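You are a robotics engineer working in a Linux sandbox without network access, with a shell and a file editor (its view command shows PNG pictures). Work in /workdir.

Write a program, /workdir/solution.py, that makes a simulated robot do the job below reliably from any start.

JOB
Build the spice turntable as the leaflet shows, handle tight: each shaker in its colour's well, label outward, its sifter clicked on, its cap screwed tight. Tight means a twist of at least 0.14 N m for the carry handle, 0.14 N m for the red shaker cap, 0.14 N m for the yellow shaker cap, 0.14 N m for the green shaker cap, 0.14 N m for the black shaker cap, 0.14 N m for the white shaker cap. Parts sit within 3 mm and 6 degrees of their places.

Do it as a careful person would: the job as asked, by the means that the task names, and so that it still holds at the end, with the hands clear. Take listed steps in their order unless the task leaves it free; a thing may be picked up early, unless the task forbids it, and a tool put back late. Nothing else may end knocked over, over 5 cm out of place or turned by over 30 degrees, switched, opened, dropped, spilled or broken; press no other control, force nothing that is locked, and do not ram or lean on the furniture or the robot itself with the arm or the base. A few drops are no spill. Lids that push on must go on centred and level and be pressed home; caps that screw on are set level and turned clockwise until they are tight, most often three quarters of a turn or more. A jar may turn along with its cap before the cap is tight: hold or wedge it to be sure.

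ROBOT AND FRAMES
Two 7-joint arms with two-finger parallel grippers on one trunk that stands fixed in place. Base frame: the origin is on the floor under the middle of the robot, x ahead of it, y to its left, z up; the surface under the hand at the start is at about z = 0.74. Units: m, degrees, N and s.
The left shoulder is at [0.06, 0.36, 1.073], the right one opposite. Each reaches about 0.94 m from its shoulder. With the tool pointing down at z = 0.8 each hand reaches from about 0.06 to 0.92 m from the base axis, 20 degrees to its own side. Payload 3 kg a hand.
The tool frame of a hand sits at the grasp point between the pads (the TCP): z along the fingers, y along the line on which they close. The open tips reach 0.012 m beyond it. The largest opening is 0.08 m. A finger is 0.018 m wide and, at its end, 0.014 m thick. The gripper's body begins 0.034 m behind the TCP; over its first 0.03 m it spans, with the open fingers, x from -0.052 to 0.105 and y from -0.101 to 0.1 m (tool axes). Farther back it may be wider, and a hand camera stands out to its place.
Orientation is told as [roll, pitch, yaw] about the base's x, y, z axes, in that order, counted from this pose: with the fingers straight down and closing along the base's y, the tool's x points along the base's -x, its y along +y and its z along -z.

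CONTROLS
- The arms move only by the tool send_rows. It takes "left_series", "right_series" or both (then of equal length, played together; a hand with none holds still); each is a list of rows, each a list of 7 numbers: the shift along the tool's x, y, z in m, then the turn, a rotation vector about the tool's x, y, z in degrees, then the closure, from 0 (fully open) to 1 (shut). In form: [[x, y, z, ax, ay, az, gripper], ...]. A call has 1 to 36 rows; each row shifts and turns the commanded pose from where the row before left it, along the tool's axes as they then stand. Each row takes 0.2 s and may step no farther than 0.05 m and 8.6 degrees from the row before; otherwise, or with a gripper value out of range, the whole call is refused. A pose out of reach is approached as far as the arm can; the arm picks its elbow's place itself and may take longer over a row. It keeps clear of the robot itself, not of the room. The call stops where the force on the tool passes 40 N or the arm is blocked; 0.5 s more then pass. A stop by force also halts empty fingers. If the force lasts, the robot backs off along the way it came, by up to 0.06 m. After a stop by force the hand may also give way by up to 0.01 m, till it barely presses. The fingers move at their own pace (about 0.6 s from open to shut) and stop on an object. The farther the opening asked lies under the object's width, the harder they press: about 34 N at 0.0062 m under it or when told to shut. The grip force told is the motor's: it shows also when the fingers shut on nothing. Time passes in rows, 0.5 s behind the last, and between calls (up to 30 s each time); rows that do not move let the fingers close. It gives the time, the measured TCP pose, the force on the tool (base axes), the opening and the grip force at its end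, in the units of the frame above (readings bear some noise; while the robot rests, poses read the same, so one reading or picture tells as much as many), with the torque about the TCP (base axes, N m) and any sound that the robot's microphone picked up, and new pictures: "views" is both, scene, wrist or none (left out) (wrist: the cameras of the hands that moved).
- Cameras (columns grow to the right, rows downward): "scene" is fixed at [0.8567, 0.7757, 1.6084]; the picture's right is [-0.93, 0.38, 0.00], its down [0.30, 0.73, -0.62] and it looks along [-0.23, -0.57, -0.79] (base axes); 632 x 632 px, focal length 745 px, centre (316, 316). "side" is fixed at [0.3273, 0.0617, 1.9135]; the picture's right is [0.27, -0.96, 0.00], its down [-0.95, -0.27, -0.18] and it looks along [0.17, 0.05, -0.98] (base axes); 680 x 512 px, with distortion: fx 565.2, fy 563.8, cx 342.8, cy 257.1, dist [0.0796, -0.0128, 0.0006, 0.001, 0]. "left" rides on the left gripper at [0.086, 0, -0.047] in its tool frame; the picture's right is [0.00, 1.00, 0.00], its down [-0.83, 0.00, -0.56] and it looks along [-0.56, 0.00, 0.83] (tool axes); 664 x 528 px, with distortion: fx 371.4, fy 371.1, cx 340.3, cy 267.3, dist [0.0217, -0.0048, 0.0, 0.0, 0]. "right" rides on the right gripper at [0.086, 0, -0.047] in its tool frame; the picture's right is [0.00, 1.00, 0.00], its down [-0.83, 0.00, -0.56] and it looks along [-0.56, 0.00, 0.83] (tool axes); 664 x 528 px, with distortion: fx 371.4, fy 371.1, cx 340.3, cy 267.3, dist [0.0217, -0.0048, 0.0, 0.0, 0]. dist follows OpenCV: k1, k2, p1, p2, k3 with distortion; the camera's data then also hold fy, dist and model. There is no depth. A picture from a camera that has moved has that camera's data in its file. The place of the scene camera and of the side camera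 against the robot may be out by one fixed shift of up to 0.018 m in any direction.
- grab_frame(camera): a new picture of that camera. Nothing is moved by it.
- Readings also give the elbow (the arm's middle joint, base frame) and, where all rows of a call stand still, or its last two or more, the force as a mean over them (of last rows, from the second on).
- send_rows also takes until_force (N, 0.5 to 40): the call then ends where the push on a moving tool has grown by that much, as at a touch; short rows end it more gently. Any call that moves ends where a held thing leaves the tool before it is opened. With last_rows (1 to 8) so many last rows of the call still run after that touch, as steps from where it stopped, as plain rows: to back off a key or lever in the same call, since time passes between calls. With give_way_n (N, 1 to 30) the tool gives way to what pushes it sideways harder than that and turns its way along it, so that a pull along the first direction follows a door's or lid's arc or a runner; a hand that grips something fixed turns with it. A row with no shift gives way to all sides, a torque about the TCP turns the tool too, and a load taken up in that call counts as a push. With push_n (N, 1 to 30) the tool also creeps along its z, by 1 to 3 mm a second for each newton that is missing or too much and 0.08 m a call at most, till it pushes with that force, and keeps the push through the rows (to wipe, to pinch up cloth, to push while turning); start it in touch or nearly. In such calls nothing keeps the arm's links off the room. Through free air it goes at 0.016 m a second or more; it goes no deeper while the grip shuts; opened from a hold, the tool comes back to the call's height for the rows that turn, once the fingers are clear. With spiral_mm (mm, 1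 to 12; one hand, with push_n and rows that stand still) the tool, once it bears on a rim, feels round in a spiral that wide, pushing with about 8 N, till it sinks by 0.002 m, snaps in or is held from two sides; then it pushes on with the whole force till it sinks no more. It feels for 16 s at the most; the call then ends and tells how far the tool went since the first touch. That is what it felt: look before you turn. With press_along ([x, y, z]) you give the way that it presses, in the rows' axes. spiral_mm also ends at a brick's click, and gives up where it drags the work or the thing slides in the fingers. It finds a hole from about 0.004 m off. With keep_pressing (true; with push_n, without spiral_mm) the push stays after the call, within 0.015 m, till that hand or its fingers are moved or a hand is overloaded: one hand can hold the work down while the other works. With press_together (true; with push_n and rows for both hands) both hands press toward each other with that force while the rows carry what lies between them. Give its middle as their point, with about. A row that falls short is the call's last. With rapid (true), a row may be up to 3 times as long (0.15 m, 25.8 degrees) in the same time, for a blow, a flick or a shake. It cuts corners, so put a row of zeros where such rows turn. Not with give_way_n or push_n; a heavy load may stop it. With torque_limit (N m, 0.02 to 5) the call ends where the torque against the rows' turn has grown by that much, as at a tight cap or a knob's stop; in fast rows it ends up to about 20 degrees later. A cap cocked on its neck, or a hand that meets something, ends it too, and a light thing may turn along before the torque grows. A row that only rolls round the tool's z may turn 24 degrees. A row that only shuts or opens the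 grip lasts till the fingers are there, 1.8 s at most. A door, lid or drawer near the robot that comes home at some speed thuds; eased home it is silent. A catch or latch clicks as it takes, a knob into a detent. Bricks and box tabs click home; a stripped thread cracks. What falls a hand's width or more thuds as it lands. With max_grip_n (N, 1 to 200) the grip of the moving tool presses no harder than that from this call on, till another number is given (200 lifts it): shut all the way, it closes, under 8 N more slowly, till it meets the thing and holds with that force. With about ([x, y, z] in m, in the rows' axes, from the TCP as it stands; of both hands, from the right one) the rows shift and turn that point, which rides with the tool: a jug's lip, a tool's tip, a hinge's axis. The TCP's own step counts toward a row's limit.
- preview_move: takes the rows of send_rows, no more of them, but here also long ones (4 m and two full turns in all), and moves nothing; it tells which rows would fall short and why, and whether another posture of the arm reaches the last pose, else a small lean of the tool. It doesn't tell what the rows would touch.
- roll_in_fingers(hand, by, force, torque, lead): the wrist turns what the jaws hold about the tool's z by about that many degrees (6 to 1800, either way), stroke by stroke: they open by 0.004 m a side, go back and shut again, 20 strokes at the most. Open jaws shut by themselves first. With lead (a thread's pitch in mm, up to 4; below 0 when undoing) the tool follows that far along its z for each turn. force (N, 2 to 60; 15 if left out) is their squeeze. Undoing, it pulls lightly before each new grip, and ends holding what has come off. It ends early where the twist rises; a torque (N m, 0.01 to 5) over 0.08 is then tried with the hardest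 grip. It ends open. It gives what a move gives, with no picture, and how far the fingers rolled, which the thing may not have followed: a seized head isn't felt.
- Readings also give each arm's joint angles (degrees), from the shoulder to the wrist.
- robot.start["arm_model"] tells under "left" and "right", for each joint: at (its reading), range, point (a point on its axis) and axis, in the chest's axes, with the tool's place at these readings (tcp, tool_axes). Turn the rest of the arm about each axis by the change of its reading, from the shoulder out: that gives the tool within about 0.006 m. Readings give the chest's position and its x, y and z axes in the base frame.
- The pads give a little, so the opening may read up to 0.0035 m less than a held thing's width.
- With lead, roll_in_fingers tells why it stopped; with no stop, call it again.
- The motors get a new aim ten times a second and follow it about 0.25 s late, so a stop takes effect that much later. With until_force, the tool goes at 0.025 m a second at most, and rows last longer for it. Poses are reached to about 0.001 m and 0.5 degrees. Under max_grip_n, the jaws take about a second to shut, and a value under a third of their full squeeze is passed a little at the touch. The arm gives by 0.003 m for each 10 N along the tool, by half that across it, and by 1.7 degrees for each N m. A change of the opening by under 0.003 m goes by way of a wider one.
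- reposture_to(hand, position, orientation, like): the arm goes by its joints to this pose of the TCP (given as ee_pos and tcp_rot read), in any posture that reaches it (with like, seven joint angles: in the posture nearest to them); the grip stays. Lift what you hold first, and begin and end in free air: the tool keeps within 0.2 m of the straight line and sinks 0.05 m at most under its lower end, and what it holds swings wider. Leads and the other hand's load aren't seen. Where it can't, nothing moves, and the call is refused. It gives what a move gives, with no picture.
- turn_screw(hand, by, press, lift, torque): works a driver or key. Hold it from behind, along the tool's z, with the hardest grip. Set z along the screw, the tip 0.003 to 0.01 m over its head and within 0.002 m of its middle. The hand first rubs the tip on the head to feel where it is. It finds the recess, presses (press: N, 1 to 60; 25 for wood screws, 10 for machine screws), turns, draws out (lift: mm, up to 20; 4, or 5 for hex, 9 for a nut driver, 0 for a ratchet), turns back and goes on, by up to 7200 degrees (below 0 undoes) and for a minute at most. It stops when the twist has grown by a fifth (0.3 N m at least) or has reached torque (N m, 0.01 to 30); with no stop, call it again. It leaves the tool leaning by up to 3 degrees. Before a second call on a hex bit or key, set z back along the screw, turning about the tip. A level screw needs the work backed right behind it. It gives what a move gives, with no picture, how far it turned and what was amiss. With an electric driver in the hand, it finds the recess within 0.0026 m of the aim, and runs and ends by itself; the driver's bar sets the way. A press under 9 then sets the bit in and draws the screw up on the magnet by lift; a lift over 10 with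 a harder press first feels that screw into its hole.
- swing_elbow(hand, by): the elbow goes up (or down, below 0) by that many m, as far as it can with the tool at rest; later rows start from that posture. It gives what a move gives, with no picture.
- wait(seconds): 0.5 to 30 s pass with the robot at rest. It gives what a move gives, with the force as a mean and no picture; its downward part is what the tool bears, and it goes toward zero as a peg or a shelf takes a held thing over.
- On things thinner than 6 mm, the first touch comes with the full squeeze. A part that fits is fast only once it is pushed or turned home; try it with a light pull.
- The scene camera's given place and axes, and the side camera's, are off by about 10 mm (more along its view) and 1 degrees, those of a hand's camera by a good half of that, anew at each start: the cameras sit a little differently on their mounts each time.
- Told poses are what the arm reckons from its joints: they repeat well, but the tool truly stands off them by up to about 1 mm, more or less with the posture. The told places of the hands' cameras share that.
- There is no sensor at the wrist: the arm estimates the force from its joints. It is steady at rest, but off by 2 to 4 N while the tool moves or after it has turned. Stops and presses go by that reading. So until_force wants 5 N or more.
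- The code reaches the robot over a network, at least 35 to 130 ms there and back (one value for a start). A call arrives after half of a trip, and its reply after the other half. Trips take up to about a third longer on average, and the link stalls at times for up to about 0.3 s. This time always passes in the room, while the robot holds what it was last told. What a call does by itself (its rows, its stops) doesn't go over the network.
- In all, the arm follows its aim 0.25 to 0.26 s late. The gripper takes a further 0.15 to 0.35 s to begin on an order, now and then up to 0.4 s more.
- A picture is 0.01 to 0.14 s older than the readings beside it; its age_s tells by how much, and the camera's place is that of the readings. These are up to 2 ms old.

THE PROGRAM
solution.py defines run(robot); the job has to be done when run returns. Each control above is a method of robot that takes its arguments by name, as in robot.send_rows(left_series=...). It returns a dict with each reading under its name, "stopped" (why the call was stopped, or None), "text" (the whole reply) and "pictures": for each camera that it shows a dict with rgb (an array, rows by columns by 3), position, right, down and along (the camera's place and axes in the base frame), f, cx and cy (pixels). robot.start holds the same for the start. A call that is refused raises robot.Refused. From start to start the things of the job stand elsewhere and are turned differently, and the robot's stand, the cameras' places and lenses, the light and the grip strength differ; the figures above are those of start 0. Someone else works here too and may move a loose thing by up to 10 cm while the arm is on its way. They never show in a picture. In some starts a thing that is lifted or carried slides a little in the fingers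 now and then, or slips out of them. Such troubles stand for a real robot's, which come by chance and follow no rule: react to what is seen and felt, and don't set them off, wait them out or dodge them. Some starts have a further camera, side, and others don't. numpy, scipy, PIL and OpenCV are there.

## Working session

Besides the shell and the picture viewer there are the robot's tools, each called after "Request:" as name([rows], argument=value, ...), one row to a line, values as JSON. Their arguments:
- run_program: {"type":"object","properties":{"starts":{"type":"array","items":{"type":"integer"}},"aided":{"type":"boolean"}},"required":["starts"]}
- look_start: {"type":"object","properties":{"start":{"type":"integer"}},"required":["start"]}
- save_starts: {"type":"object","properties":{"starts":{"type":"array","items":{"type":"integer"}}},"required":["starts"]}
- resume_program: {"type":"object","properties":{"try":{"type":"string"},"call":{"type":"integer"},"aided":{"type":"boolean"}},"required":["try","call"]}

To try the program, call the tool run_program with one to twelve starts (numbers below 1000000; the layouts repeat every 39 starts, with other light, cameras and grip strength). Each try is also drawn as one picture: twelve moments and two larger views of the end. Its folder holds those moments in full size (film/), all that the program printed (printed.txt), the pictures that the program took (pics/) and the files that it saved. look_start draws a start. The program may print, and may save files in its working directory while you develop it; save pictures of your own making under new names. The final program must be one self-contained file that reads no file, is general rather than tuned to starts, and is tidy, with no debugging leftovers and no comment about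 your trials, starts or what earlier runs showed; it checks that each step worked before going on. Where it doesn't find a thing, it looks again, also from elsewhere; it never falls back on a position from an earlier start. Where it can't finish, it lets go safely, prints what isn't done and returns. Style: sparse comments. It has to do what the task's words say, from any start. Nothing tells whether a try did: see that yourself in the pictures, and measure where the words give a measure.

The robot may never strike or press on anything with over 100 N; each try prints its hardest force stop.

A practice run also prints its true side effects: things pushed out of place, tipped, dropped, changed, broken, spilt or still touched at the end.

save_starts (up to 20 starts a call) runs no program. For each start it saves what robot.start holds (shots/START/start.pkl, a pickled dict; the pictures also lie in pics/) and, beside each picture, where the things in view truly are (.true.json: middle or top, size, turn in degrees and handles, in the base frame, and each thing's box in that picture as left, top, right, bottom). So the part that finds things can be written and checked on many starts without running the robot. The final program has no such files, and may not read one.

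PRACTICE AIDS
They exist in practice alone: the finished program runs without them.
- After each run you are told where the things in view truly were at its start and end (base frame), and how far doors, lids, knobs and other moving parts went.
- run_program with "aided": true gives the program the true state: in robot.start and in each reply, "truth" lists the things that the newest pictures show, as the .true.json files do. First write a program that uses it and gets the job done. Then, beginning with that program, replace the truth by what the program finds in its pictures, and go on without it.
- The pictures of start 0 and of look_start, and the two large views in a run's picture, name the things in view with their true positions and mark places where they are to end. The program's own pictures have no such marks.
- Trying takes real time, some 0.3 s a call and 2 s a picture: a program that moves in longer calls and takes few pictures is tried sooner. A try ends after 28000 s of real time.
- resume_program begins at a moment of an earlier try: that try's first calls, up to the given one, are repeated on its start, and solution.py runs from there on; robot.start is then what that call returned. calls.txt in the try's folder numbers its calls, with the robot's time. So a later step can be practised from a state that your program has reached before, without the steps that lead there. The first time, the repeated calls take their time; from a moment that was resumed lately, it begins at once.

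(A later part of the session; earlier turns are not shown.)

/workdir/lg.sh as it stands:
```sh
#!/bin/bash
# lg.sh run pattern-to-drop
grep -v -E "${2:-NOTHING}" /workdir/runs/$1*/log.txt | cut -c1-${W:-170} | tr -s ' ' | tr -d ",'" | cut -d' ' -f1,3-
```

```bash
cd /workdir && cat src/f_* src/h_*
```

```text
# ---------------------------------------------------------------- the hands

# width between the pads, height of the pinch on the part, its depth beyond the TCP, squeeze
Grip = namedtuple("Grip", "width pinch depth force")
GRIPS = {
    "ring": Grip(0.056, 0.005, 0.0085, 25),
    "deck": Grip(0.028, 0.020, 0.003, 200),
    "shaker": Grip(0.042, 0.054, 0.002, 30),
    "sifter": Grip(0.034, 0.005, 0.0083, 20),
    "cap": Grip(0.042, 0.010, 0.005, 20),
    "handle": Grip(0.032, 0.099, 0.001, 200),
}
FULL_OPENING = 0.08
LENS = np.array([0.086, 0.0, -0.047])
GAZE = np.array([-0.562, 0.0, 0.827])
GRIPPER = Shape(Solid((20, 101), -60, -34), Solid((32, 103), -105, -60), Solid(48, -280, -105), Solid(88, -165, -120),
                *(Solid(half, low, high, place=Pose(X * x / 1000)) for x, half, low, high in
                  ((-36, (16, 28), -115, -45), (50, (20, 12), -120, -55), (88, (18, 18), -80, -34))))
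GRIPPER_SKIN = np.vstack([body.skin(0.011 if body.place.p[2] > -0.1 else 0.025) for body in GRIPPER.bodies])


class Hand:
    """One arm, moved through tool poses; it keeps track of the commanded pose."""

    def __init__(self, robot, name):
        self.robot, self.name = robot, name
        self.side = 1 if name == "left" else -1
        self.shoulder = np.add(robot.start["chest position"], [0.06, 0.36 * self.side, 0.0])
        self.snapped = False
        self.note(robot.start)
        self.aim, self.readings, self.opening = self.pose, 1, self.width
        self.mount, self.cast = Pose(), np.zeros(3)
        self.load, self.hold, self.first_sight = None, None, None
        self.ready = Pose((0.5, 0.25 * self.side, TABLE + 0.33), tool_axes(-45.0 * self.side))
        self.rest = Pose(self.shoulder + (0.3, 0.2 * self.side, -0.02), tool_axes(20.0 * self.side))

    def note(self, reply):
        def read(key):
            return np.array(reply[f"{self.name}_{key}"], float)
        axes = Rotation.from_euler("xyz", read("tcp_rot"), degrees=True).as_matrix()
        self.pose = Pose(read("ee_pos"), axes @ DOWN)
        self.force, self.torque, self.joints = read("wrist_force"), read("torque"), read("joint angles")
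        self.width = float(read("gripper_width"))
        self.stopped = reply.get("stopped") or ""
        self.snapped |= any("heard" in line and "snap" in line for line in reply["text"].splitlines())

    @property
    def holds(self):
        return bool(self.load) and self.width > GRIPS[self.load.kind].width / 4

    def resync(self):
        self.aim, self.readings = self.pose, 1

    def swivel(self, pose):
        """The tool's yaw, counted from the middle of the last joint's range."""
        yaw = Pose(pose.p, pose.R @ DOWN).yaw
        return wrap(yaw - self.easy_yaw(pose.p))

    def easy_yaw(self, p):
        return heading(p - self.shoulder) - 45.0 * self.side

    def wrist(self, pose):
        flange = pose.p - 0.207 * pose.axis
        out = flange - self.shoulder
        return flange - 0.088 * unit(out - (out @ pose.axis) * pose.axis)

    def reaches(self, pose, spare=0.0):
        out = self.wrist(pose) - self.shoulder
        return (np.hypot(*out[:2]) > 0.22 and np.linalg.norm(out) < 0.708 - spare
                and abs(self.swivel(pose)) < 155 and pose.p[1] * self.side > -0.3)

    def between(self, a, b, step, angle):
        """Poses from a to b, turning the way round that the last joint allows."""
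        yaws = [self.swivel(e) + self.easy_yaw(e.p) for e in (a, b)]
        leans = [lean_of(-e.axis) for e in (a, b)]
        sweep = np.hypot(yaws[1] - yaws[0], np.linalg.norm(leans[1] - leans[0]))
        count = int(max(np.linalg.norm(b.p - a.p) / step, sweep / angle)) + 1
        while True:
            poses = [Pose(a.p + (b.p - a.p) * t,
                          turn(leans[0] + (leans[1] - leans[0]) * t)
                          @ tool_axes(yaws[0] + (yaws[1] - yaws[0]) * t))
                     for t in np.linspace(0, 1, count + 1)]
            least = min(np.trace(p.R.T @ q.R) for p, q in zip(poses, poses[1:]))
            if least >= 1 + 2 * np.cos(np.radians(angle)):
                return poses[1:]
            count += 1

    def rows(self, path, step, angle):
        """Rows for a path of poses and finger openings."""
        rows, here, opening = [], self.aim, self.opening
        for stop in path:
            if isinstance(stop, Pose):
                poses = self.between(here, stop, step, angle)
            else:
                poses, opening = [here], stop
            for pose in poses:
                change = here.inverse() @ pose
                spin = Rotation.from_matrix(change.R).as_rotvec(degrees=True)
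                closure = np.clip(1 - opening / FULL_OPENING, 0, 1)
                rows.append([round(float(v), 6) for v in (*change.p, *spin, closure)])
                here = pose
        return rows, here, opening

    def can_follow(self, *path):
        rows = self.rows(path, 0.2, 40.0)[0]
        try:
            reply = self.robot.preview_move(**{self.name + "_series": rows})
        except self.robot.Refused:
            return False
        return "every row is in reach" in reply["text"]

    def send(self, *path, step=0.045, angle=8.4, free=False, **options):
        """Runs the path, and tells whether it ran to its end."""
        rows, self.aim, self.opening = self.rows(path, step, angle)
        for first in range(0, len(rows), 36):
            self.note(self.robot.send_rows(**{self.name + "_series": rows[first:first + 36]}, **options))
            if self.stopped:
                break
        miss = self.aim.inverse() @ self.pose
        spin = Rotation.from_matrix(miss.R).as_rotvec(degrees=True)
        astray = np.linalg.norm(miss.p) > 0.007 or np.linalg.norm(spin) > 3.5
        if self.stopped and "asked" not in self.stopped or not self.stopped and (astray or free and np.linalg.norm(miss.p) > 0.003): log("   stop", self.name, self.stopped[:120], mm(miss.p), spin.round(1), self.force)  #D
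        if self.stopped or astray or free and np.linalg.norm(miss.p) > 0.002:
            self.resync()
        elif free:
            self.readings = min(self.readings + 1, 5)
            self.aim = self.aim @ Pose(miss.p / self.readings, turn(spin / self.readings))
        if self.load and not self.holds:
            raise Trouble(f"the {self.load.name} slipped out of the fingers")
        return not (self.stopped or astray)

    def move(self, *path):
        pace = {} if self.load else {"step": 0.07, "angle": 18, "rapid": True}
        if not self.send(*path, path[-1], free=True, **pace):
            raise Trouble(f"the {self.name} hand did not get where it should")

    def reposture(self, pose):
        """Goes to the pose by the joints, to end with the elbow up."""
        swing = heading(self.wrist(pose) - self.shoulder)
        like = np.array([-swing * self.side, 0, 0, 120, 0, 60, self.swivel(pose) * self.side - 45])
        angles = Rotation.from_matrix(pose.R @ DOWN).as_euler("xyz", degrees=True)
        self.note(self.robot.reposture_to(hand=self.name, position=pose.p.tolist(), orientation=angles.tolist(),
                                          like=like.tolist()))
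        self.resync()

    def draw_back(self, pose):
        self.send(self.aim @ Pose(-Z * 0.12), step=0.03)
        self.reposture(pose)

    def feel(self, goal, force, slow=0.004):
        """Moves toward the goal, over the last stretch slowly, and tells whether something was met."""
        way = self.aim.p - goal.p
        near = goal.shifted(unit(way) * min(slow, np.linalg.norm(way)))
        self.send(near, *self.between(near, goal, 0.0015, 8), step=0.005, until_force=force)
        return bool(self.stopped)

    def press(self, depth):
        """Presses down against the arm's give, and tells the height at which the tool was held up, if it was."""
        self.send(self.aim.shifted(-Z * depth), step=0.0015)
        height, given = self.pose.p[2], self.pose.p[2] - self.aim.p[2]
        log("   press", round(given * 1000, 1), self.force, self.snapped)  #D
        if given < 0.001:
            return None
        self.send(self.aim.at_height(height - 0.0003))
        return height

    def reach_down(self, goal, thing):
        """Lowers the open fingers round the thing."""
        while self.feel(goal, 9) and self.pose.p[2] > goal.p[2] + 0.0025:
            if self.press(0.002) is not None:
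                raise Trouble(f"the fingers met something beside the {thing.name}")

    def land(self, goal):
        """Lowers the load toward the goal, and tells how far above it the load came to rest."""
        while self.aim.p[2] > goal.p[2] - 0.004:
            self.feel(goal.shifted(-Z * 0.004), 6, 0.007)
            height = self.press(0.0025)
            if height is not None:
                return height - goal.p[2]
        return self.pose.p[2] - goal.p[2]

    def shut(self, force):
        self.send(0.0, max_grip_n=force)
        self.readings = 1

    def take(self, thing, pose):
        grip = GRIPS[thing.kind]
        self.shut(grip.force)
        log("  shut", self.width, self.force)  #D
        if abs(self.width - grip.width + 0.001) > 0.004:
            raise Trouble(f"the fingers did not get hold of the {thing.name}")
        hold = self.pose.inverse() @ pose
        self.load, self.hold, self.snapped = thing, hold.shifted(-Y * hold.out(Z * grip.pinch)[1]), False

    def open(self, opening):
        self.load = None
        self.send(opening)
        self.readings = 1

    def look(self):
        reply = self.robot.grab_frame(camera=self.name)
        keep(reply, self)  #D
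        return View(reply["pictures"][self.name], self)

    def viewpoint(self, target, yaw, pitch, distance):
        R = tool_axes(yaw, pitch)
        return Pose(target - R @ (LENS + GAZE * distance), R)


# ---------------------------------------------------------------- looking and handling

# camera places over the left half of the table: x, y, the tool's yaw and pitch
SURVEY = ((0.47, 0.54, 0, 30), (0.47, 0.32, 0, 30), (0.47, 0.10, 0, 30), (0.61, 0.10, 0, 14), (0.62, 0.32, 0, 14),
          (0.62, 0.54, 0, 14), (0.75, 0.48, 75, 26), (0.78, 0.26, 75, 26), (0.76, 0.04, 75, 26))
TABLE_PATCH = (0.24, -0.62), (1.02, 0.8)
MEETING = np.array([0.5, 0.0, TABLE + 0.33])


class Worker:
    """Looks at things, takes them up and sets them down."""

    def __init__(self, robot):
        self.robot, self.scene = robot, Scene()
        self.hands = [Hand(robot, "left"), Hand(robot, "right")]
        self.main = self.hands[0]
        self.mounted, self.done = [], ["foot"]

    def loose(self):
        return self.scene.others("board", "leaflet", "foot", *self.mounted)

    def make_way(self, hand):
        for other in self.hands:
            if other is not hand and apart(other.pose.p, other.rest.p) > 0.02:
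                self.travel(other, other.rest)

    def obstacles(self, hand):
        things = [thing for thing in self.scene.others() if thing is not hand.load]
        return things, hand.hold.out(hand.load.shape.skin) if hand.load else None

    def untwist(self, hand):
        """Brings the elbow back up once it has wandered."""
        if abs(hand.joints[2]) > 45 + (180 - hand.aim.tilt) / 2:
            log("  untwist", hand.name, hand.joints.round())  #D
            high = within_reach(hand, hand.aim.at_height(max(hand.aim.p[2], TABLE + 0.3)), 0.05)
            hand.send(*route(hand, hand.aim, high, *self.obstacles(hand)))
            with suppress(self.robot.Refused):
                hand.reposture(hand.aim)
            log("   now", hand.joints.round())  #D

    def can_follow(self, hand, *path):
        if path[-1] is not hand.rest:
            self.make_way(hand)
        self.untwist(hand)
        return hand.can_follow(*path)

    def travel(self, hand, goal, opening=None):
        self.untwist(hand)
        path = route(hand, hand.aim, goal, *self.obstacles(hand))
        if not self.can_follow(hand, *path):
            raise OutOfReach(f"the {hand.name} hand cannot get there")
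        if opening is not None and abs(opening - hand.opening) > 0.001:
            path.insert(max(len(path) - 1, 1), opening)
        hand.move(*path)

    def look_from(self, hand, tools, count):
        """Views from the first of the tool poses that the hand can take."""
        views = []
        for tool in tools:
            if len(views) < count and hand.reaches(tool, 0.004) and room(hand, tool, hand.width, *self.obstacles(hand)) > 0.01:
                with suppress(OutOfReach):
                    self.travel(hand, tool)
                    views.append(hand.look())
        return views

    def sweep(self, shift=(0.0, 0.0, 0.0)):
        views = []
        for hand in sorted(self.hands, key=lambda hand: hand is self.main):
            tools = [hand.viewpoint(np.add((x, y * hand.side, TABLE + 0.36), shift), yaw * hand.side, pitch, 0.0)
                     for x, y, yaw, pitch in SURVEY]
            views += self.look_from(hand, tools, len(tools))
        return views

    def circle(self, hand, point, count, distance=0.26):
        """Views of a point from several sides."""
        sides = ((0, 5), (60, 25), (-60, 25), (-120, 10), (120, 10), (0, -12), (40, -10), (-40, -10), (-165, 35))
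        ahead = heading(point - hand.shoulder)
        return self.look_from(hand, [hand.viewpoint(point, ahead + yaw * hand.side, pitch, distance)
                                     for yaw, pitch in sides], count)

    def survey(self):
        for hand in self.hands:
            self.travel(hand, hand.rest, FULL_OPENING)
        views = self.sweep()
        feet = [fit(foot, views, LEVEL, reaches=(12, 8, 6))
                for foot in Relief(views, *TABLE_PATCH).candidates("foot", stances("foot"), 4)]
        ring = toward(np.arange(0, 360, 10.0)) * 0.045 + Z * 0.018
        foot = min(feet, key=lambda foot: np.abs(paint(foot.pose.out(ring), views)[:2]).sum(), default=None)
        if foot is None:
            raise Trouble("the foot is not to be seen")
        helper, self.main = sorted(self.hands, key=lambda hand: -apart(hand.shoulder, foot.pose.p))
        for hand, height, way in ((helper, 0.15, 1), (self.main, 0.24, 1), (self.main, 0.115, -1)):
            over = foot.pose.p - 0.04 * toward(heading(foot.pose.p - hand.shoulder))
            tool = within_reach(hand, Pose(at(over, TABLE + height), tool_axes(hand.easy_yaw(over))), 0.006)
            views += self.look_from(hand, [tool.spun(way * swivel) for swivel in (135, 45, -45, -135)], 4)
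        if calibrate(self.hands, views, foot) < 300:
            raise Trouble("the cameras' views do not agree")
        for hand in self.hands:
            hand.cast = paint(foot.pose.out(ring), [view for view in views if view.hand is hand]) * (1, 1, 0)
            log("mount", mm(hand.mount.p), Rotation.from_matrix(hand.mount.R).as_rotvec(degrees=True).round(2), len(views))  #D
        relief = Relief(views, *TABLE_PATCH)
        self.scene = Scene()
        self.scene.find_furniture(views, relief)
        self.scene.find(["foot"], views, relief)
        if min(refit(self.scene["foot"], some, LEVEL).certainty for some in (views[:12], views[-3:])) < 0.6:
            raise Trouble("the foot was moved while it was measured")
        if self.scene.find(PARTS, views, relief):
            self.search()
        for thing in self.scene.others(): report("found", thing)  #D
        for thing in self.scene.others():
            if thing.kind == "shaker":
                self.read_label(thing, views)

    def search(self, near=None):
        """Looks for what is missing or has moved: near a place first, then all over the table."""
        if near is not None:
            hand = min(self.hands, key=lambda hand: apart(hand.shoulder, near) - 0.1 * (hand is self.main))
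            views = self.circle(hand, at(near, TABLE), 4, 0.33)
            if not self.review(views, near[:2] - 0.22, near[:2] + 0.22):
                return
        for shift in ((-0.03, 0.04, -0.03), (-0.07, -0.05, 0.03)):
            if not self.review(self.sweep(shift), *TABLE_PATCH):
                return

    def review(self, views, low, high):
        scene = self.scene
        missing = [name for name in PARTS if name not in scene.things]
        for thing in self.loose():
            others = scene.others(thing.name)
            if (sum(view.shows(thing.skin[::9] + Z * 0.001, others).mean() > 0.8 for view in views) > 1
                    and fit(Thing(thing.kind, thing.pose), views, (1, 1, 1, 1, 1, 1), others, (3, 2, 2)).certainty < 0.75):
                missing.append(thing.name)
        log("review", missing)  #D
        left = scene.find(missing, views, Relief(views, low, high))
        for name in set(missing) - set(left): report("refound", scene[name])  #D
        return left

    def read_label(self, shaker, views):
        """Turns the shaker's frame so that x points out through its label, if the views tell where that is."""
        prints = print_on_faces(shaker, views, self.scene.others(shaker.name))
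        ranked = np.sort(np.nan_to_num(prints))
        log("label", shaker.name, prints.round(2))  #D
        if ranked[-1] > 0.09 + ranked[-2]:
            side = np.nanargmax(prints)
        elif ranked[-1] < 0.03 and np.isnan(prints).sum() == 1:
            side = np.isnan(prints).argmax()
        else:
            return
        shaker.pose, shaker.labelled = shaker.pose @ Pose(R=turn(Z * 90 * side)), True

    def find_label(self, shaker):
        hand, views = self.main, []
        tools = [hand.viewpoint(shaker.middle, shaker.pose.yaw + side, -8, 0.2) for side in range(0, 360, 45)]
        tools = tools[1::4] + tools[3::4] + tools[::2]
        for tool in tools:
            fresh = self.look_from(hand, [tool], 1)
            if fresh:
                views += fresh
                self.confirm(shaker, views)
                self.read_label(shaker, views)
            if shaker.labelled:
                break
        return shaker.labelled

    def confirm(self, thing, views):
        """Measures a loose thing anew, and searches for it if it is no longer there."""
        slack = (3, 3, 0.1, 0.01, 0.01, 3) if thing.pose.tilt < 3 else (3, 3, 0.3, 2, 2, 3)
        seen = refit(thing, views, slack, self.scene.others(thing.name))
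        log("  confirm", thing.name, mm(seen.middle - thing.middle), round(seen.match, 2), len(views))  #D
        if seen.match < 0.33 or apart(seen.middle, thing.middle) > 0.006:
            self.lose(thing)
        thing.pose, thing.match = seen.pose, seen.match

    def lose(self, thing):
        del self.scene.things[thing.name]
        self.search(thing.middle)
        raise Trouble(f"the {thing.name} was not where it should be")

    def steep_view(self, hand, tool, rise):
        """A view from nearly above what lies under the tool pose."""
        back, aside = (unit(tool.R[:, i] * (1, 1, 0)) for i in (0, 1))
        shifts = ((-0.05, 0), (-0.03, 0.035), (-0.03, -0.035), (0, 0.045), (0, -0.045), (0.02, 0.03), (0.02, -0.03))
        return self.look_from(hand, [tool.shifted(back * x + aside * y + Z * z)
                                     for z in (rise, rise + 0.04) for x, y in shifts], 1)

    def pick(self, thing, grasp):
        hand, tool, opening = grasp
        grip, before = GRIPS[thing.kind], thing.pose
        clear = thing.skin[:, 2].max() - tool.p[2] + 0.018
        log("pick", thing.name, hand.name, "tool", tool.p.round(3), "swivel", round(hand.swivel(tool)), "lean", lean_of(-tool.axis).round(), "open", round(opening, 3))  #D
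        thing.misses.append(tool.R)
        views = self.steep_view(hand, tool, clear + 0.06)
        if views:
            self.confirm(thing, views)
        self.travel(hand, backed_off(tool, clear + 0.015), opening)
        last = hand.look()
        self.confirm(thing, [last])
        self.confirm(thing, views + [last])
        thing.inverted = thing.kind in ("cap", "sifter") and thing.pose.tilt < 60 and shows_hollow(thing, views + [last])
        report(f"  seen {thing.inverted}", thing)  #D
        if thing.kind == "shaker":
            tool = thing.pose @ before.inverse() @ tool
        else:
            tool = tool.shifted(thing.pose.out(Z * grip.pinch) - before.out(Z * grip.pinch))
        hand.move(backed_off(tool, clear))
        hand.reach_down(tool, thing)
        hand.take(thing, thing.pose)
        thing.misses.pop()
        hand.first_sight = sight_of_load(hand.look(), thing.kind, hand.hold, 0 if thing.shape.period else 0.65)
        hand.send(within_reach(hand, hand.aim.shifted(Z * 0.04)), step=0.015)

    def check_hold(self, hand, view):
        """Measures how far the load has slid in the fingers since they shut, and tells whether that worked."""
        thing, (first, quality) = hand.load, hand.first_sight
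        hold, match = sight_of_load(view, thing.kind, first, 0.75 * quality)
        log("  hold", thing.name, mm(first.p - hand.hold.p), mm(hold.p - first.p), Rotation.from_matrix(hold.R @ first.R.T).as_rotvec(degrees=True).round(1), round(quality, 2), round(match, 2), "true-seen", truth_in(thing, view.tool, hold), "SLID" * int(np.linalg.norm(hold.p - first.p) > 0.0015))  #D
        if match < 0.6 * quality:
            return False
        if thing.kind != "shaker":
            hand.hold = hold
        elif np.linalg.norm(hold.p - first.p) > 0.0015:
            hand.hold, hand.first_sight = hold @ first.inverse() @ hand.hold, (hold, match)
        view.load = Thing(thing.kind, view.tool @ hand.hold)
        return True

    def parking(self, hand, thing, hold, upright, drop):
        """Tool poses that leave the held thing on a free spot, upright or as it lay, falling by drop at most."""
        R, things = np.eye(3) if upright else thing.pose.R, self.scene.others(thing.name)
        lying = abs(R[2, 2]) < 0.5
        tool = rested(thing.kind, R, Z, 0.0) @ hold.inverse()
        tips = fingers(GRIPS[thing.kind].width + 0.01).skin
        fall = max(0.0, 0.001 - tool.out(tips)[:, 2].min(), 0.0075 - tool.out(GRIPPER_SKIN)[:, 2].min())
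        spots = free_spots(self.scene, thing, {hand, self.main}, thing.shape.radius + 0.035 * lying)
        for spot in islice(spots, 12 if fall <= drop else 0):
            seats = [rested(thing.kind, turn(Z * yaw) @ R, spot, spot[2] + fall) for yaw in range(0, 360, 15)]
            crosswise = [seat for seat in seats if abs(seat.axis @ toward(heading(spot - self.main.shoulder))) < 0.5]
            yield from islice(deliveries(hand, thing, hold, crosswise, things), 2)

    def set_down(self, hand):
        thing = hand.load
        known = self.check_hold(hand, hand.look())
        tools = (tool for upright in (True, False) for tool in self.parking(hand, thing, hand.hold, upright, 0.012))
        tool = next((tool for tool in tools if self.can_follow(hand, above(hand, hand.aim), above(hand, tool), tool)), None)
        if tool is None:
            tool = thing.pose.shifted(Z * 0.003) @ hand.hold.inverse()
        log("set down", thing.name, tool.p.round(3), "swivel", round(hand.swivel(tool)), "lean", lean_of(-tool.axis).round())  #D
        self.travel(hand, tool.shifted(Z * (0.025 if known else 0.05)))
        high = hand.land(tool)
        log("  landed", round(high * 1000, 1))  #D
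        pose = tool @ hand.hold
        floor = TABLE if self.scene.off_board(tool.p).any() else BOARD
        thing.pose = rested(thing.kind, pose.R, pose.out(Z * thing.shape.height / 2), floor)
        self.let_go(hand)

    def let_go(self, hand):
        if not hand.opening:
            hand.open(min(hand.width + 0.012, FULL_OPENING))
        hand.send(backed_off(hand.aim, 0.05), step=0.025)

    def way_aside(self, thing, upright=True):
        """A grasp with which the thing can be brought to a free spot."""
        failed = []
        for grasp in islice(grasps(thing, self.hands, self.scene.others(thing.name), 76 if upright else 130), 300):
            hand, tool = grasp.hand, grasp.tool
            if any(other is hand and np.trace(R.T @ tool.R) > 2.999 for other, R in failed):
                continue
            way = above(hand, tool), tool, above(hand, tool)
            ends = list(islice(self.parking(hand, thing, tool.inverse() @ thing.pose, upright, 0.002), 4))
            if ends and self.can_follow(hand, *way) and any(hand.can_follow(*way, above(hand, end), end) for end in ends):
                return grasp
            if ends:
                failed.append((hand, tool.R))
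        return None

    def move_aside(self, thing):
        """Moves the thing, or else a neighbour that is in the way, to a free spot within the main hand's reach."""
        def hindrance(other):
            freed = next(grasps(thing, self.hands, self.scene.others(thing.name, other.name), 130), None)
            return freed is None, apart(other.middle, thing.middle)

        def candidates():
            yield thing
            yield from sorted((other for other in self.loose()
                               if other is not thing and apart(other.middle, thing.middle) < 0.17), key=hindrance)

        for moved in candidates():
            grasp = self.way_aside(moved) or moved.pose.tilt > 3 and self.way_aside(moved, upright=False)
            if grasp:
                self.pick(moved, grasp)
                return self.set_down(self.pass_over(grasp.hand) if moved.inverted else grasp.hand)
        raise Trouble(f"there is no way to take hold of the {thing.name}")

    def pass_over(self, giver):
        """Turns a part over by passing it to the other hand, and returns that hand."""
        thing, grip = giver.load, GRIPS[giver.load.kind]
        taker = next(hand for hand in self.hands if hand is not giver)
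        facing = {hand: turn(-X * 90 * hand.side) @ tool_axes(-40 - 45 * hand.side) for hand in self.hands}
        self.travel(giver, giver.ready)
        giver.reposture(Pose(MEETING, facing[giver]))
        log("giver", giver.joints.round(), giver.pose.p, giver.width)  #D
        if not (giver.holds and self.check_hold(giver, giver.look())):
            raise Trouble(f"the {thing.name} does not sit well in the fingers")
        pose = giver.pose @ giver.hold @ Pose(Z * thing.shape.height, DOWN)
        tool = Pose(pose.out(Z * (grip.pinch + grip.depth)), facing[taker])
        taker.reposture(tool @ Pose(-Z * 0.12))
        taker.send(grip.width + 0.024, tool @ Pose(-Z * 0.04), step=0.03)
        if not taker.send(tool, step=0.008):
            raise Trouble("the hands cannot meet")
        log("taker", taker.joints.round(), mm(taker.pose.p - tool.p))  #D
        taker.take(thing, pose)
        giver.open(grip.width + 0.024)
        thing.inverted = not thing.inverted
        giver.draw_back(giver.rest)
        taker.draw_back(taker.ready)
        taker.first_sight = sight_of_load(taker.look(), thing.kind, taker.hold, 0.8)
        return taker
```

```bash
cd /workdir && cat src/i_* src/z_*
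```

```text
# ---------------------------------------------------------------- the job

# for each kind: how high it sits on its base, and how far it slides on from first touch
SEATS = {"ring": (0.018, 0.045), "deck": (0.027, 0.036), "shaker": (0.007, 0.018),
         "sifter": (0.076, 0.006), "cap": (-0.0025, 0.0115), "handle": (0.032, 0.004)}
# how far a part sinks in one turn, and how many degrees it turns before it begins to tighten
Thread = namedtuple("Thread", "lead free")
THREADS = {"cap": Thread(0.003, 515), "handle": Thread(0.001, 1410)}
TIGHT = 0.14


class Builder(Worker):
    def base_of(self, thing):
        return self.scene[{"ring": "foot", "deck": "foot", "shaker": "deck", "handle": "deck",
                           "sifter": f"{thing.colour} shaker", "cap": f"{thing.colour} sifter"}[thing.kind]]

    def seat(self, thing, yaw=0.0):
        """Where the part belongs; only a shaker's seat sets its yaw."""
        seat = self.base_of(thing).pose @ Pose(Z * SEATS[thing.kind][0])
        return seat @ WELLS[thing.colour] if thing.kind == "shaker" else seat.spun(yaw - seat.yaw)

    def delivery(self, thing, hold):
        seat, base = self.seat(thing), self.base_of(thing)
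        seats = [seat] if thing.kind == "shaker" else any_way_round(seat)
        things = self.scene.others(thing.name, base.name, f"{thing.colour} shaker")
        swivel = 130.0 if thing.kind in ("cap", "handle") else 20.0 * self.main.side
        return next(deliveries(self.main, thing, hold, seats, things, swivel), None)

    def way_to_seat(self, thing):
        """A grasp with which the main hand can bring the thing straight to its seat."""
        hand, skew = self.main, 16 if thing.kind in ("ring", "deck") else 0
        if thing.pose.tilt > 3 and thing.kind in ("sifter", "cap", "handle"):
            return None
        for grasp in islice(grasps(thing, [hand], self.scene.others(thing.name), skew), 12):
            if thing.kind == "shaker" and not (thing.labelled or self.find_label(thing)):
                return None
            if (self.delivery(thing, grasp.tool.inverse() @ thing.pose)
                    and self.can_follow(hand, above(hand, grasp.tool), grasp.tool)):
                return grasp
        return None

    def fetch(self, name):
        """Gets the thing into the main hand, held so that it can go to its seat."""
        for _ in range(6):
            if name not in self.scene.things:
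                self.search()
            thing = self.scene[name]
            grasp = self.way_to_seat(thing)
            if grasp is None:
                self.move_aside(thing)
                continue
            self.pick(thing, grasp)
            if not thing.inverted:
                return
            self.set_down(self.pass_over(self.main))
        raise Trouble(f"the {name} could not be taken up")

    def carry_along(self, base, pose):
        """Notes a new pose for a fitted part, and for all that sits on it."""
        for name in self.mounted:
            thing = self.scene[name]
            if self.base_of(thing) is base:
                self.carry_along(thing, pose @ base.pose.inverse() @ thing.pose)
        base.pose = pose

    def measure_base(self, base, views):
        others = [thing for thing in self.scene.others(base.name) if thing is not self.main.load]
        starts = [base.pose.spun(angle) for angle in range(-30, 31, 3)] if base.kind == "deck" else ()
        seen = refit(base, views, (3, 3, 0.1, 0.01, 0.01, 3), others, starts)
        log("  base", base.name, mm(seen.pose.p - base.pose.p), round(wrap(seen.pose.yaw - base.pose.yaw), 1), round(seen.match, 2), len(views))  #D
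        if seen.match < 0.3:
            raise Trouble(f"the {base.name} is not where it was")
        self.carry_along(base, seen.pose)
        report("  true", base)  #D

    def aim_at_seat(self, thing):
        """Measures the held part and its seat, and returns the tool's pose with the part seated."""
        hand, base, slide = self.main, self.base_of(thing), SEATS[thing.kind][1]
        tool = self.delivery(thing, hand.hold)
        if tool is None:
            raise Trouble(f"the seat of the {thing.name} is out of reach")
        views = [] if thing.kind == "deck" else self.steep_view(hand, tool, slide + 0.06)
        self.travel(hand, tool.shifted(Z * (slide + 0.025)))
        views.append(hand.look())
        if not self.check_hold(hand, views[-1]):
            raise Trouble(f"the {thing.name} does not sit well in the fingers")
        if thing.colour:
            self.measure_base(self.scene["deck"], views)
        if thing.kind not in ("deck", "shaker"):
            self.measure_base(base, views)
        return self.seat(thing, (tool @ hand.hold).yaw) @ hand.hold.inverse()

    def insert(self, thing):
        hand, slide = self.main, SEATS[thing.kind][1]
        for shifts in ([0 * X], [0 * X, *toward(np.arange(6) * 60.0) * 0.0017]):
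            tool = self.aim_at_seat(thing)
            for shift in shifts:
                goal = tool.shifted(shift)
                hand.move(goal.shifted(Z * (slide + 0.004)))
                log("  above", mm(hand.pose.p - goal.p))  #D
                high = hand.land(goal)
                log("  down", round(high * 1000, 1), mm(hand.pose.p - goal.p))  #D
                if abs(high) < 0.0045 and self.fasten(thing):
                    thing.pose = self.seat(thing, (tool @ hand.hold).yaw)
                    return
                hand.move(hand.aim.at_height(goal.p[2] + slide + 0.004))
        raise Trouble(f"the {thing.name} did not go on")

    def fasten(self, thing):
        """Clicks a sifter on or starts the handle on its thread, and tells whether the part took hold."""
        hand = self.main
        if thing.kind == "sifter":
            for depth in (0.004, 0.006):
                if not hand.snapped:
                    hand.press(depth)
            return hand.snapped
        if thing.kind == "handle":
            thing.turned = 0.0
            self.stroke(thing, 270)
            start = hand.aim
            before = hand.pose.p[2]
            hand.send(start.shifted(Z * 0.003), step=0.0015)
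            risen = hand.pose.p[2] - before
            log("  pull", hand.force, round(risen * 1000, 1))  #D
            hand.send(start)
            return risen < 0.0018
        return True

    def twist(self, thing):
        """The twist against the hand. As the deck spins freely, a cap's twist also shows as a sideways push."""
        hand, twists = self.main, []
        for again in range(2):
            if again:
                hand.note(self.robot.wait(seconds=0.6))
            push = np.cross(hand.force, thing.pose.p - self.scene["deck"].pose.p)[2]
            twists += [hand.torque[2], push] if thing.kind == "cap" else [hand.torque[2]]
        return np.mean(twists)

    def stroke(self, thing, angle):
        """Turns the held part down its thread, and tells whether it went all the way."""
        hand, start = self.main, self.main.aim
        angle = min(angle, hand.swivel(start) + 135)
        poses = [(start @ hand.hold).spun(-step).shifted(-Z * THREADS[thing.kind].lead * step / 360) @ hand.hold.inverse()
                 for step in np.linspace(0, angle, int(abs(angle) / 8.2) + 2)[1:]]
        went = hand.send(*poses[:5], max_grip_n=200)
        if went and poses[5:]:
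            went = hand.send(*poses[5:], torque_limit=0.4)
        thing.turned += hand.swivel(start) - hand.swivel(hand.pose)
        return went

    def follow(self, thing):
        """Checks from where the hand is that a fitted part is in place; a cap shows how far the deck has turned."""
        deck = self.scene["deck"]
        turns = range(-21, 7, 3) if thing.colour else ()
        seen = refit(thing, [self.main.look()], (2, 2, 1, 0.02, 0.02, 2), self.scene.others(*self.mounted),
                     [deck.pose.spun(angle) @ deck.pose.inverse() @ thing.pose.shifted(-Z * 0.001) for angle in turns])
        report(f"  follow {mm(seen.pose.p - thing.pose.p)}", seen)  #D
        if seen.match < 0.3 or seen.pose.p[2] > thing.pose.p[2] + 0.006:
            self.mounted.remove(thing.name)
            self.lose(thing)
        if thing.kind == "cap":
            angle = wrap(heading(seen.pose.p - deck.pose.p) - heading(thing.pose.p - deck.pose.p))
            self.carry_along(deck, deck.pose.spun(angle))
        if thing.kind in THREADS:
            thing.pose = seen.pose

    def regrip(self, thing, swivel):
        hand, grip = self.main, GRIPS[thing.kind]

        def tool():
            pinch = thing.pose.out(Z * (grip.pinch + grip.depth))
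            return Pose(pinch, tool_axes(hand.easy_yaw(pinch) + swivel))

        if np.linalg.norm(hand.pose.p - tool().p) > 0.015:
            self.travel(hand, tool().shifted(Z * 0.04), grip.width + 0.014)
            self.follow(thing)
            hand.reach_down(tool(), thing)
        hand.move(Pose(tool().p, hand.aim.R), tool())
        hand.shut(200)
        if abs(hand.width - grip.width + 0.001) > 0.003:
            raise Trouble(f"the fingers lost the {thing.name}")
        hand.hold = Pose(R=DOWN)

    def screw(self, thing):
        """Runs the part down its thread, then tightens it in short strokes until it resists."""
        hand, free = self.main, THREADS[thing.kind].free
        went, twists = True, [0.0] * 4
        for _ in range(free // 250 + 12):
            swivel, angle = 135, free - thing.turned
            tightening = hand.opening and (angle < 15 or not went)
            if tightening:
                # With the pads across the deck's way, a tight cap cannot roll out of them.
                outward = heading(thing.pose.p - self.scene["deck"].pose.p)
                swivel, angle = wrap(outward - hand.easy_yaw(thing.pose.p), -15, 180) + 16, 36
            if hand.opening:
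                self.regrip(thing, swivel)
            went = self.stroke(thing, angle)
            wound = self.twist(thing) if tightening else 0.0
            hand.open(GRIPS[thing.kind].width + 0.014)
            twists.append(wound - self.twist(thing) if tightening else 0.0)
            log("  stroke to %.0f turned %.0f twist %.2f" % (hand.swivel(hand.pose), thing.turned, twists[-1]), went, truth_of(thing))  #D
            self.follow(thing)
            if twists[-1] > 2.4 * TIGHT or min(twists[-2:]) > 1.4 * TIGHT or np.mean(twists[-4:]) > 1.15 * TIGHT:
                return self.let_go(hand)
        raise Trouble(f"the {thing.name} did not get tight")

    def install(self, name):
        hand = self.main
        if name not in self.mounted:
            if name in ("ring", "deck"):
                self.clear_round_foot()
            self.fetch(name)
            self.insert(hand.load)
            self.mounted.append(name)
        thing = self.scene[name]
        if thing.kind in THREADS:
            return self.screw(thing)
        self.let_go(hand)
        self.follow(thing)
        if thing.kind == "deck":
            self.measure_base(thing, self.circle(hand, thing.middle, 2))

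    def stretch(self, point):
        return np.linalg.norm(self.main.wrist(Pose(at(point, TABLE + 0.13), DOWN)) - self.main.shoulder)

    def spin_deck(self, colours):
        """Turns the deck by a seated shaker, to bring the wells of these colours within reach."""
        hand, deck = self.main, self.scene["deck"]

        def turned(pose, angle):
            return deck.pose.spun(angle) @ deck.pose.inverse() @ pose

        def cost(angle):
            wells = [turned(deck.pose @ WELLS[colour], angle).p for colour in colours]
            return sum(max(self.stretch(well) - 0.675, 0) for well in wells) + abs(angle) * 1e-5

        shakers = [self.scene[name] for name in self.mounted if name.endswith("shaker")]
        for angle, shaker, side in product(sorted(range(-170, 171, 10), key=cost), shakers, range(0, 360, 90)):
            hold = Pose(Z * 0.062, tool_axes(side))
            arc = np.linspace(0, angle, abs(angle) // 5 + 1)
            tools = [turned(shaker.pose @ hold, step) for step in arc]
            if (all(hand.reaches(tool, 0.008) for tool in tools)
                    and all(room(hand, tool, 0.054, self.scene.others(*self.mounted)) > 0.005 for tool in tools[::2])):
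                break
        else:
            raise Trouble("the deck cannot be turned")
        log("spin", angle, shaker.name, side)  #D
        views = self.steep_view(hand, tools[0], 0.1)
        self.travel(hand, tools[0].shifted(Z * 0.055), 0.054)
        views.append(hand.look())
        self.measure_base(deck, views)
        start = self.seat(shaker) @ hold
        hand.reach_down(start, shaker)
        hand.shut(15)
        hand.send(*(turned(start, step) for step in arc[1:]))
        log("  spun", hand.force, hand.torque)  #D
        self.let_go(hand)
        for thing in [self.scene[name] for name in self.mounted if self.scene[name].colour] + [deck]:
            thing.pose = turned(thing.pose, angle)
        self.measure_base(deck, self.steep_view(hand, hand.aim, 0.05) or [hand.look()])

    def clear_round_foot(self):
        """Moves away the parts that the finished turntable would hem in, and measures the foot."""
        foot = self.scene["foot"]
        ghost = Thing("turntable", foot.pose)

        def hemmed_in(thing):
            things, skew = self.scene.others(thing.name) + [ghost], 76 if thing.pose.tilt > 60 else 20
            return apart(thing.middle, ghost.middle) < 0.2 and thing.kind not in ("ring", "deck") and (
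                ghost.distance(thing.skin).min() < 0.008 or not next(grasps(thing, self.hands, things, skew), None))

        for _ in range(8):
            thing = next(filter(hemmed_in, self.loose()), None)
            if thing is None:
                break
            self.move_aside(thing)
        self.confirm(foot, self.circle(self.main, foot.middle, 2, 0.22))
        if "ring" in self.mounted:
            self.scene["ring"].pose = self.seat(self.scene["ring"])

    def attempt(self, step, *arguments):
        """Does a step, and after trouble clears the hands and does it again."""
        trouble = None
        for _ in range(7):
            try:
                if trouble:
                    self.free_hands()
                return step(*arguments)
            except (Trouble, self.robot.Refused) as caught:
                log("TROUBLE", caught)  #D
                trouble = caught
        raise Trouble(trouble)

    def free_hands(self):
        """Backs the hands off, looks for what they dropped and sets down what they still hold."""
        drops = []
        for hand in self.hands:
            hand.resync()
            carried = hand.load and hand.load.name not in self.mounted
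            if carried and not hand.holds:
                del self.scene.things[hand.load.name]
                drops.append(hand.pose.p)
            if not (hand.opening or carried and hand.holds):
                hand.open(min(hand.width + 0.012, FULL_OPENING))
            if hand.pose.tilt < 100:
                hand.draw_back(hand.rest)
            elif hand.pose.p[2] < TABLE + 0.2:
                hand.send(within_reach(hand, backed_off(hand.aim, 0.05)), step=0.02)
        for place in drops:
            self.search(place)
        for hand in self.hands:
            if hand.load:
                self.set_down(hand)

    def install_next(self, kind):
        """Fits a part of this kind, choosing one that is easy to reach and keeps the deck in balance."""
        def stretch(name):
            return self.stretch((self.scene["deck"].pose @ WELLS[name.split()[0]]).p) if kind in COLOURED else 0

        def imbalance(name):
            shakers = {other for other in (name, *self.mounted) if other.endswith("shaker")}
            return round(np.linalg.norm(sum((WELLS[other.split()[0]].p for other in shakers), 0 * X)), 2)

        names = [name for name in PARTS if name.endswith(kind) and name not in self.done]
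        names = [name for name in names if name in self.mounted] or names
        if min(map(stretch, names)) > 0.695:
            self.spin_deck([name.split()[0] for name in names])
        name = min(names, key=lambda name: (stretch(name) > 0.695, imbalance(name), stretch(name)))
        self.install(name)
        self.done.append(name)

    def build(self):
        if not restore(self): self.attempt(self.survey)  #D
        #F self.attempt(self.survey)
        for name in PARTS[len(self.done):]:
            checkpoint(self)  #D
            self.attempt(self.install_next, name.split()[-1])

    def withdraw(self):
        self.free_hands()
        for hand in self.hands:
            self.travel(hand, hand.rest)


def run(robot):
    robot = Logged(robot)  #D
    builder = Builder(robot)
    try:
        builder.build()
        final_look(builder)  #D
    except Trouble as trouble:
        print("Stopped:", trouble)
    try:
        builder.attempt(builder.withdraw)
    except Trouble as trouble:
        print("The hands are not clear:", trouble)
    left = [name for name in PARTS if name not in builder.done]
    print("Not fitted: " + ", ".join(left) if left else "The turntable is built.")
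    log("END")  #D


import pickle, time, os
DBG = []
_D = dict(truth={}, calls=0, t=0.0, t0=time.time(), cpu=0)
np.set_printoptions(suppress=True, linewidth=200)
_N = {'turntable foot':'foot','bearing ring':'ring','turntable deck':'deck','chili shaker':'red shaker','mustard shaker':'yellow shaker','dill shaker':'green shaker','pepper shaker':'black shaker','garlic shaker':'white shaker','carry handle':'handle'}
class Logged:
    def __init__(s, r): s.r = r; s.start = r.start; s.Refused = r.Refused
    def __getattr__(s, n):
        def f(**k):
            _D['calls'] += 1; r = getattr(s.r, n)(**k); _D['t'] = r.get('time_s', _D['t'])
            if n == 'preview_move' and 'every row is in reach' not in r['text']: log('   preview', r['text'][:150].replace('\n', ' '))
            h = [l for l in r['text'].split('\n') if 'heard' in l and 'snap' not in l]
            if h: log('   HEARD', h)
            _D['truth'].update({_N.get(t['name'], t['name'].replace('shaker cap', 'cap')): t for t in r.get('truth', [])})
            return r
        return f
def mm(v): return '[' + ' '.join('%.1f' % (x * 1000) for x in v) + ']'
def log(*a):
    with open('log.txt', 'a') as f: print('%d %.0f' % (_D['calls'], _D['t']), *a, file=f)
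    if a[0] == 'END': print('sim', _D['t'], 'real', round(time.time() - _D['t0']), 'cpu', round(time.process_time()), 'calls', _D['calls'])
def keep(reply, hand):
    with open('views.pkl', 'ab') as f: pickle.dump(dict(call=_D['calls'], hand=hand.name, tool=(hand.pose.p, hand.pose.R), width=hand.width, load=hand.load and (hand.load.name, hand.hold.p, hand.hold.R), truth=dict(_D['truth']), pic={k: v for k, v in reply['pictures'][hand.name].items() if k != 'rgb'}), f)
def report(tag, k):
    t = _D['truth'].get(k.name)
    log(tag, k.name, k.middle.round(3), 'tilt %.0f match %.2f' % (k.pose.tilt, k.match), *(('err', mm(k.middle - t['centre']), 'tilt', t['tilt'], 'dyaw %.0f' % (wrap(k.pose.yaw - t['yaw'] + 90) * (k.shape.period > 0))) if t else ()))
def truth_in(k, tool, hold):
    t = _D['truth'].get(k.name)
    return t and (mm(tool.into(np.array(t['centre'])) - hold.out(Z * k.shape.height / 2)), t['tilt'])
def truth_of(k):
    T = _D['truth']; t = T.get(k.name); s = T.get(f'{k.colour} shaker')
    return t and (t['centre'], t['yaw'], t['tilt'], s and s['yaw'], T['deck']['yaw']) or ''
def heard(hand): return [l for l in hand.text.split('\n') if 'heard' in l]
def checkpoint(b):
    st = dict(things={n: (k.kind, k.colour, k.pose.p, k.pose.R, k.labelled) for n, k in b.scene.things.items()}, mounted=list(b.mounted), done=list(b.done), hands=[(h.mount.p, h.mount.R, h.cast) for h in b.hands], main=b.hands.index(b.main), calls=_D['calls'])
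    pickle.dump(st, open('state_%d.pkl' % _D['calls'], 'wb')); log('checkpoint')
def final_look(b):
    b.travel(b.main, b.main.aim.shifted(Z * .01), FULL_OPENING); vs = b.circle(b.main, b.scene['deck'].middle + Z * .03, 3, .27)
    cv2.imwrite('final.jpg', np.hstack([v.rgb[20:420, 120:560, ::-1] for v in vs]))
def restore(b):
    if not RESUME: return False
    st = pickle.load(open(RESUME, 'rb')); _D['calls'] = st['calls']; b.mounted = st['mounted']; b.done = st.get('done') or ['foot'] + b.mounted; b.main = b.hands[st['main']]
    for n, (kind, c, p, R, l) in st['things'].items(): b.scene.things[n] = Thing(kind, Pose(p, R), c); b.scene[n].labelled = l
    for h, (p, R, c) in zip(b.hands, st['hands']): h.mount = Pose(p, R); h.cast = c
    return True
```

```bash
cd /workdir && tail -45 runs/032_start8/log.txt | cut -c1-170 | tr -s ' ' | grep -v -E "confirm|press|true" ; echo ======; ./lg.sh 032_start12 "confirm|press|true|hold|shut|found|label|above|down |base|follow|landed" | tail -50
```

```text
391 414 seen False black sifter [ 0.601 -0.029 0.756] tilt 0 match 0.79 err [0.2 -0.0 0.0] tilt 0 dyaw 0
394 418 shut 0.0331 [-0.4 1.4 0.6]
398 419 set down black sifter [ 0.41 -0.02 0.753] swivel 0 lean [ 1. -0. 0.]
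403 426 landed -0.8
409 462 pick red cap left tool [0.605 0.063 0.767] swivel -2 lean [ 0. -0. 0.] open 0.058
415 467 seen False red cap [0.605 0.063 0.762] tilt 0 match 0.87 err [-0.3 -0.1 -0.2] tilt 0 dyaw -0
418 471 shut 0.0413 [-0.5 0.1 0.7]
422 473 set down red cap [0.53 0.06 0.766] swivel 2 lean [ 0. -0. 0.]
427 478 landed -0.1
431 481 pick yellow cap left tool [ 0.607 -0.112 0.767] swivel -4 lean [-0. -0. 0.] open 0.058
437 505 seen False yellow cap [ 0.607 -0.112 0.762] tilt 0 match 0.90 err [-0.3 -0.2 -0.1] tilt 0 dyaw -0
440 510 shut 0.0411 [-0.9 -0.6 0.3]
444 511 set down yellow cap [ 0.35 -0.16 0.755] swivel 1 lean [-0. 0. 0.]
449 519 landed 0.1
453 538 stop left [3.6 2.6 1.1] [ 0.2 -0.1 -0.2] [ 3.9 -2.5 2.8]
455 538 pick white cap right tool [ 0.769 -0.15 0.767] swivel -1 lean [-0. -0. 0.] open 0.058
461 544 seen False white cap [ 0.769 -0.15 0.762] tilt 0 match 0.75
464 548 shut 0.0413 [0.2 1.4 0.7]
468 549 set down white cap [ 0.649 -0.08 0.768] swivel 5 lean [0. 0. 0.]
473 556 landed -0.7
475 559 TROUBLE there is no way to take hold of the green sifter
476 580 TROUBLE there is no way to take hold of the green sifter
477 600 TROUBLE there is no way to take hold of the green sifter
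478 623 TROUBLE there is no way to take hold of the green sifter
478 623 TROUBLE there is no way to take hold of the green sifter
478 623 TROUBLE there is no way to take hold of the green sifter
478 623 TROUBLE there is no way to take hold of the green sifter
482 656 END
======
1092 seen False black cap [ 0.496 -0.155 0.75 ] tilt 0 match 0.59 err [0.4 -0.7 -0.2] tilt 0 dyaw -0
1108 pick black cap right tool [ 0.5 -0.159 0.755] swivel -55 lean [0. 0. 0.] open 0.058
1114 seen False black cap [ 0.5 -0.158 0.75 ] tilt 0 match 0.56 err [-0.2 -0.5 -0.2] tilt 0 dyaw -0
1130 pick black cap right tool [ 0.5 -0.159 0.755] swivel -55 lean [0. 0. 0.] open 0.058
1136 seen False black cap [ 0.5 -0.159 0.75 ] tilt 0 match 0.61 err [0.3 -0.1 -0.2] tilt 0 dyaw -0
1152 pick black cap right tool [ 0.5 -0.159 0.755] swivel -55 lean [0. 0. 0.] open 0.058
1158 seen False black cap [ 0.499 -0.159 0.75 ] tilt 0 match 0.56 err [0.3 -0.5 -0.2] tilt 0 dyaw -0
1174 pick black cap right tool [ 0.5 -0.159 0.755] swivel -55 lean [0. 0. 0.] open 0.058
1180 seen False black cap [ 0.501 -0.158 0.75 ] tilt 0 match 0.63 err [0.6 -0.5 -0.2] tilt 0 dyaw -0
1194 TROUBLE the red sifter could not be taken up
1197 pick black cap right tool [ 0.5 -0.159 0.755] swivel -55 lean [0. 0. 0.] open 0.058
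1203 seen False black cap [ 0.504 -0.163 0.75 ] tilt 0 match 0.57 err [-0.1 -0.3 -0.2] tilt 0 dyaw -0
1219 pick black cap right tool [ 0.5 -0.159 0.755] swivel -55 lean [0. 0. 0.] open 0.058
1225 seen False black cap [ 0.5 -0.159 0.75 ] tilt 0 match 0.62 err [0.4 -0.0 -0.2] tilt 0 dyaw -0
1241 pick black cap right tool [ 0.5 -0.159 0.755] swivel -55 lean [0. 0. 0.] open 0.058
1247 seen False black cap [ 0.501 -0.158 0.75 ] tilt 0 match 0.64 err [0.6 -0.4 -0.2] tilt 0 dyaw -0
1263 pick black cap right tool [ 0.5 -0.159 0.755] swivel -55 lean [0. 0. 0.] open 0.058
1269 seen False black cap [ 0.501 -0.159 0.75 ] tilt 0 match 0.57 err [-0.1 -0.6 -0.2] tilt 0 dyaw -0
1285 pick black cap right tool [ 0.5 -0.159 0.755] swivel -55 lean [0. 0. 0.] open 0.058
1291 seen False black cap [ 0.499 -0.159 0.75 ] tilt 0 match 0.57 err [-0.5 -0.9 -0.2] tilt 0 dyaw -0
1307 pick black cap right tool [ 0.5 -0.159 0.755] swivel -55 lean [0. 0. 0.] open 0.058
1313 seen False black cap [ 0.496 -0.155 0.75 ] tilt 0 match 0.64 err [0.4 -0.7 -0.2] tilt 0 dyaw -0
1327 TROUBLE the red sifter could not be taken up
1330 pick black cap right tool [ 0.5 -0.159 0.755] swivel -55 lean [0. 0. 0.] open 0.058
1336 seen False black cap [ 0.5 -0.16 0.75] tilt 0 match 0.56 err [-0.3 -0.1 -0.2] tilt 0 dyaw -0
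1352 pick black cap right tool [ 0.5 -0.159 0.755] swivel -55 lean [0. 0. 0.] open 0.058
1358 seen False black cap [ 0.501 -0.159 0.75 ] tilt 0 match 0.63 err [0.6 -0.7 -0.2] tilt 0 dyaw -0
1374 pick black cap right tool [ 0.5 -0.159 0.755] swivel -55 lean [0. 0. 0.] open 0.058
1380 seen False black cap [ 0.5 -0.159 0.75 ] tilt 0 match 0.64 err [-0.4 -0.4 -0.2] tilt 0 dyaw -0
1396 pick black cap right tool [ 0.5 -0.159 0.755] swivel -55 lean [0. 0. 0.] open 0.058
1402 seen False black cap [ 0.501 -0.159 0.75 ] tilt 0 match 0.59 err [0.5 -0.9 -0.2] tilt 0 dyaw -0
1418 pick black cap right tool [ 0.5 -0.159 0.755] swivel -55 lean [0. 0. 0.] open 0.058
1424 seen False black cap [ 0.501 -0.159 0.75 ] tilt 0 match 0.64 err [0.5 -0.5 -0.2] tilt 0 dyaw -0
1440 pick black cap right tool [ 0.5 -0.159 0.755] swivel -55 lean [0. 0. 0.] open 0.058
1446 seen False black cap [ 0.5 -0.159 0.75 ] tilt 0 match 0.60 err [-0.2 -0.2 -0.2] tilt 0 dyaw -0
1460 TROUBLE the red sifter could not be taken up
1463 pick black cap right tool [ 0.5 -0.159 0.755] swivel -55 lean [0. 0. 0.] open 0.058
1469 seen False black cap [ 0.499 -0.159 0.75 ] tilt 0 match 0.61 err [0.2 -0.3 -0.2] tilt 0 dyaw -0
1485 pick black cap right tool [ 0.5 -0.159 0.755] swivel -55 lean [0. 0. 0.] open 0.058
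1491 seen False black cap [ 0.5 -0.159 0.75 ] tilt 0 match 0.59 err [-0.2 -0.2 -0.2] tilt 0 dyaw -0
1507 pick black cap right tool [ 0.5 -0.159 0.755] swivel -55 lean [0. 0. 0.] open 0.058
1513 seen False black cap [ 0.5 -0.159 0.75 ] tilt 0 match 0.65 err [-0.2 -0.8 -0.2] tilt 0 dyaw -0
1529 pick black cap right tool [ 0.5 -0.159 0.755] swivel -55 lean [0. 0. 0.] open 0.058
1535 seen False black cap [ 0.5 -0.159 0.75 ] tilt 0 match 0.59 err [-0.3 -0.2 -0.2] tilt 0 dyaw -0
1551 pick black cap right tool [ 0.5 -0.159 0.755] swivel -55 lean [0. 0. 0.] open 0.058
1557 seen False black cap [ 0.504 -0.162 0.75 ] tilt 0 match 0.55 err [-0.1 -0.2 -0.2] tilt 0 dyaw -0
1573 pick black cap right tool [ 0.5 -0.159 0.755] swivel -55 lean [-0. 0. 0.] open 0.058
1579 seen False black cap [ 0.5 -0.159 0.75 ] tilt 0 match 0.54 err [-0.2 -0.7 -0.2] tilt 0 dyaw -0
1593 TROUBLE the red sifter could not be taken up
1598 END
```

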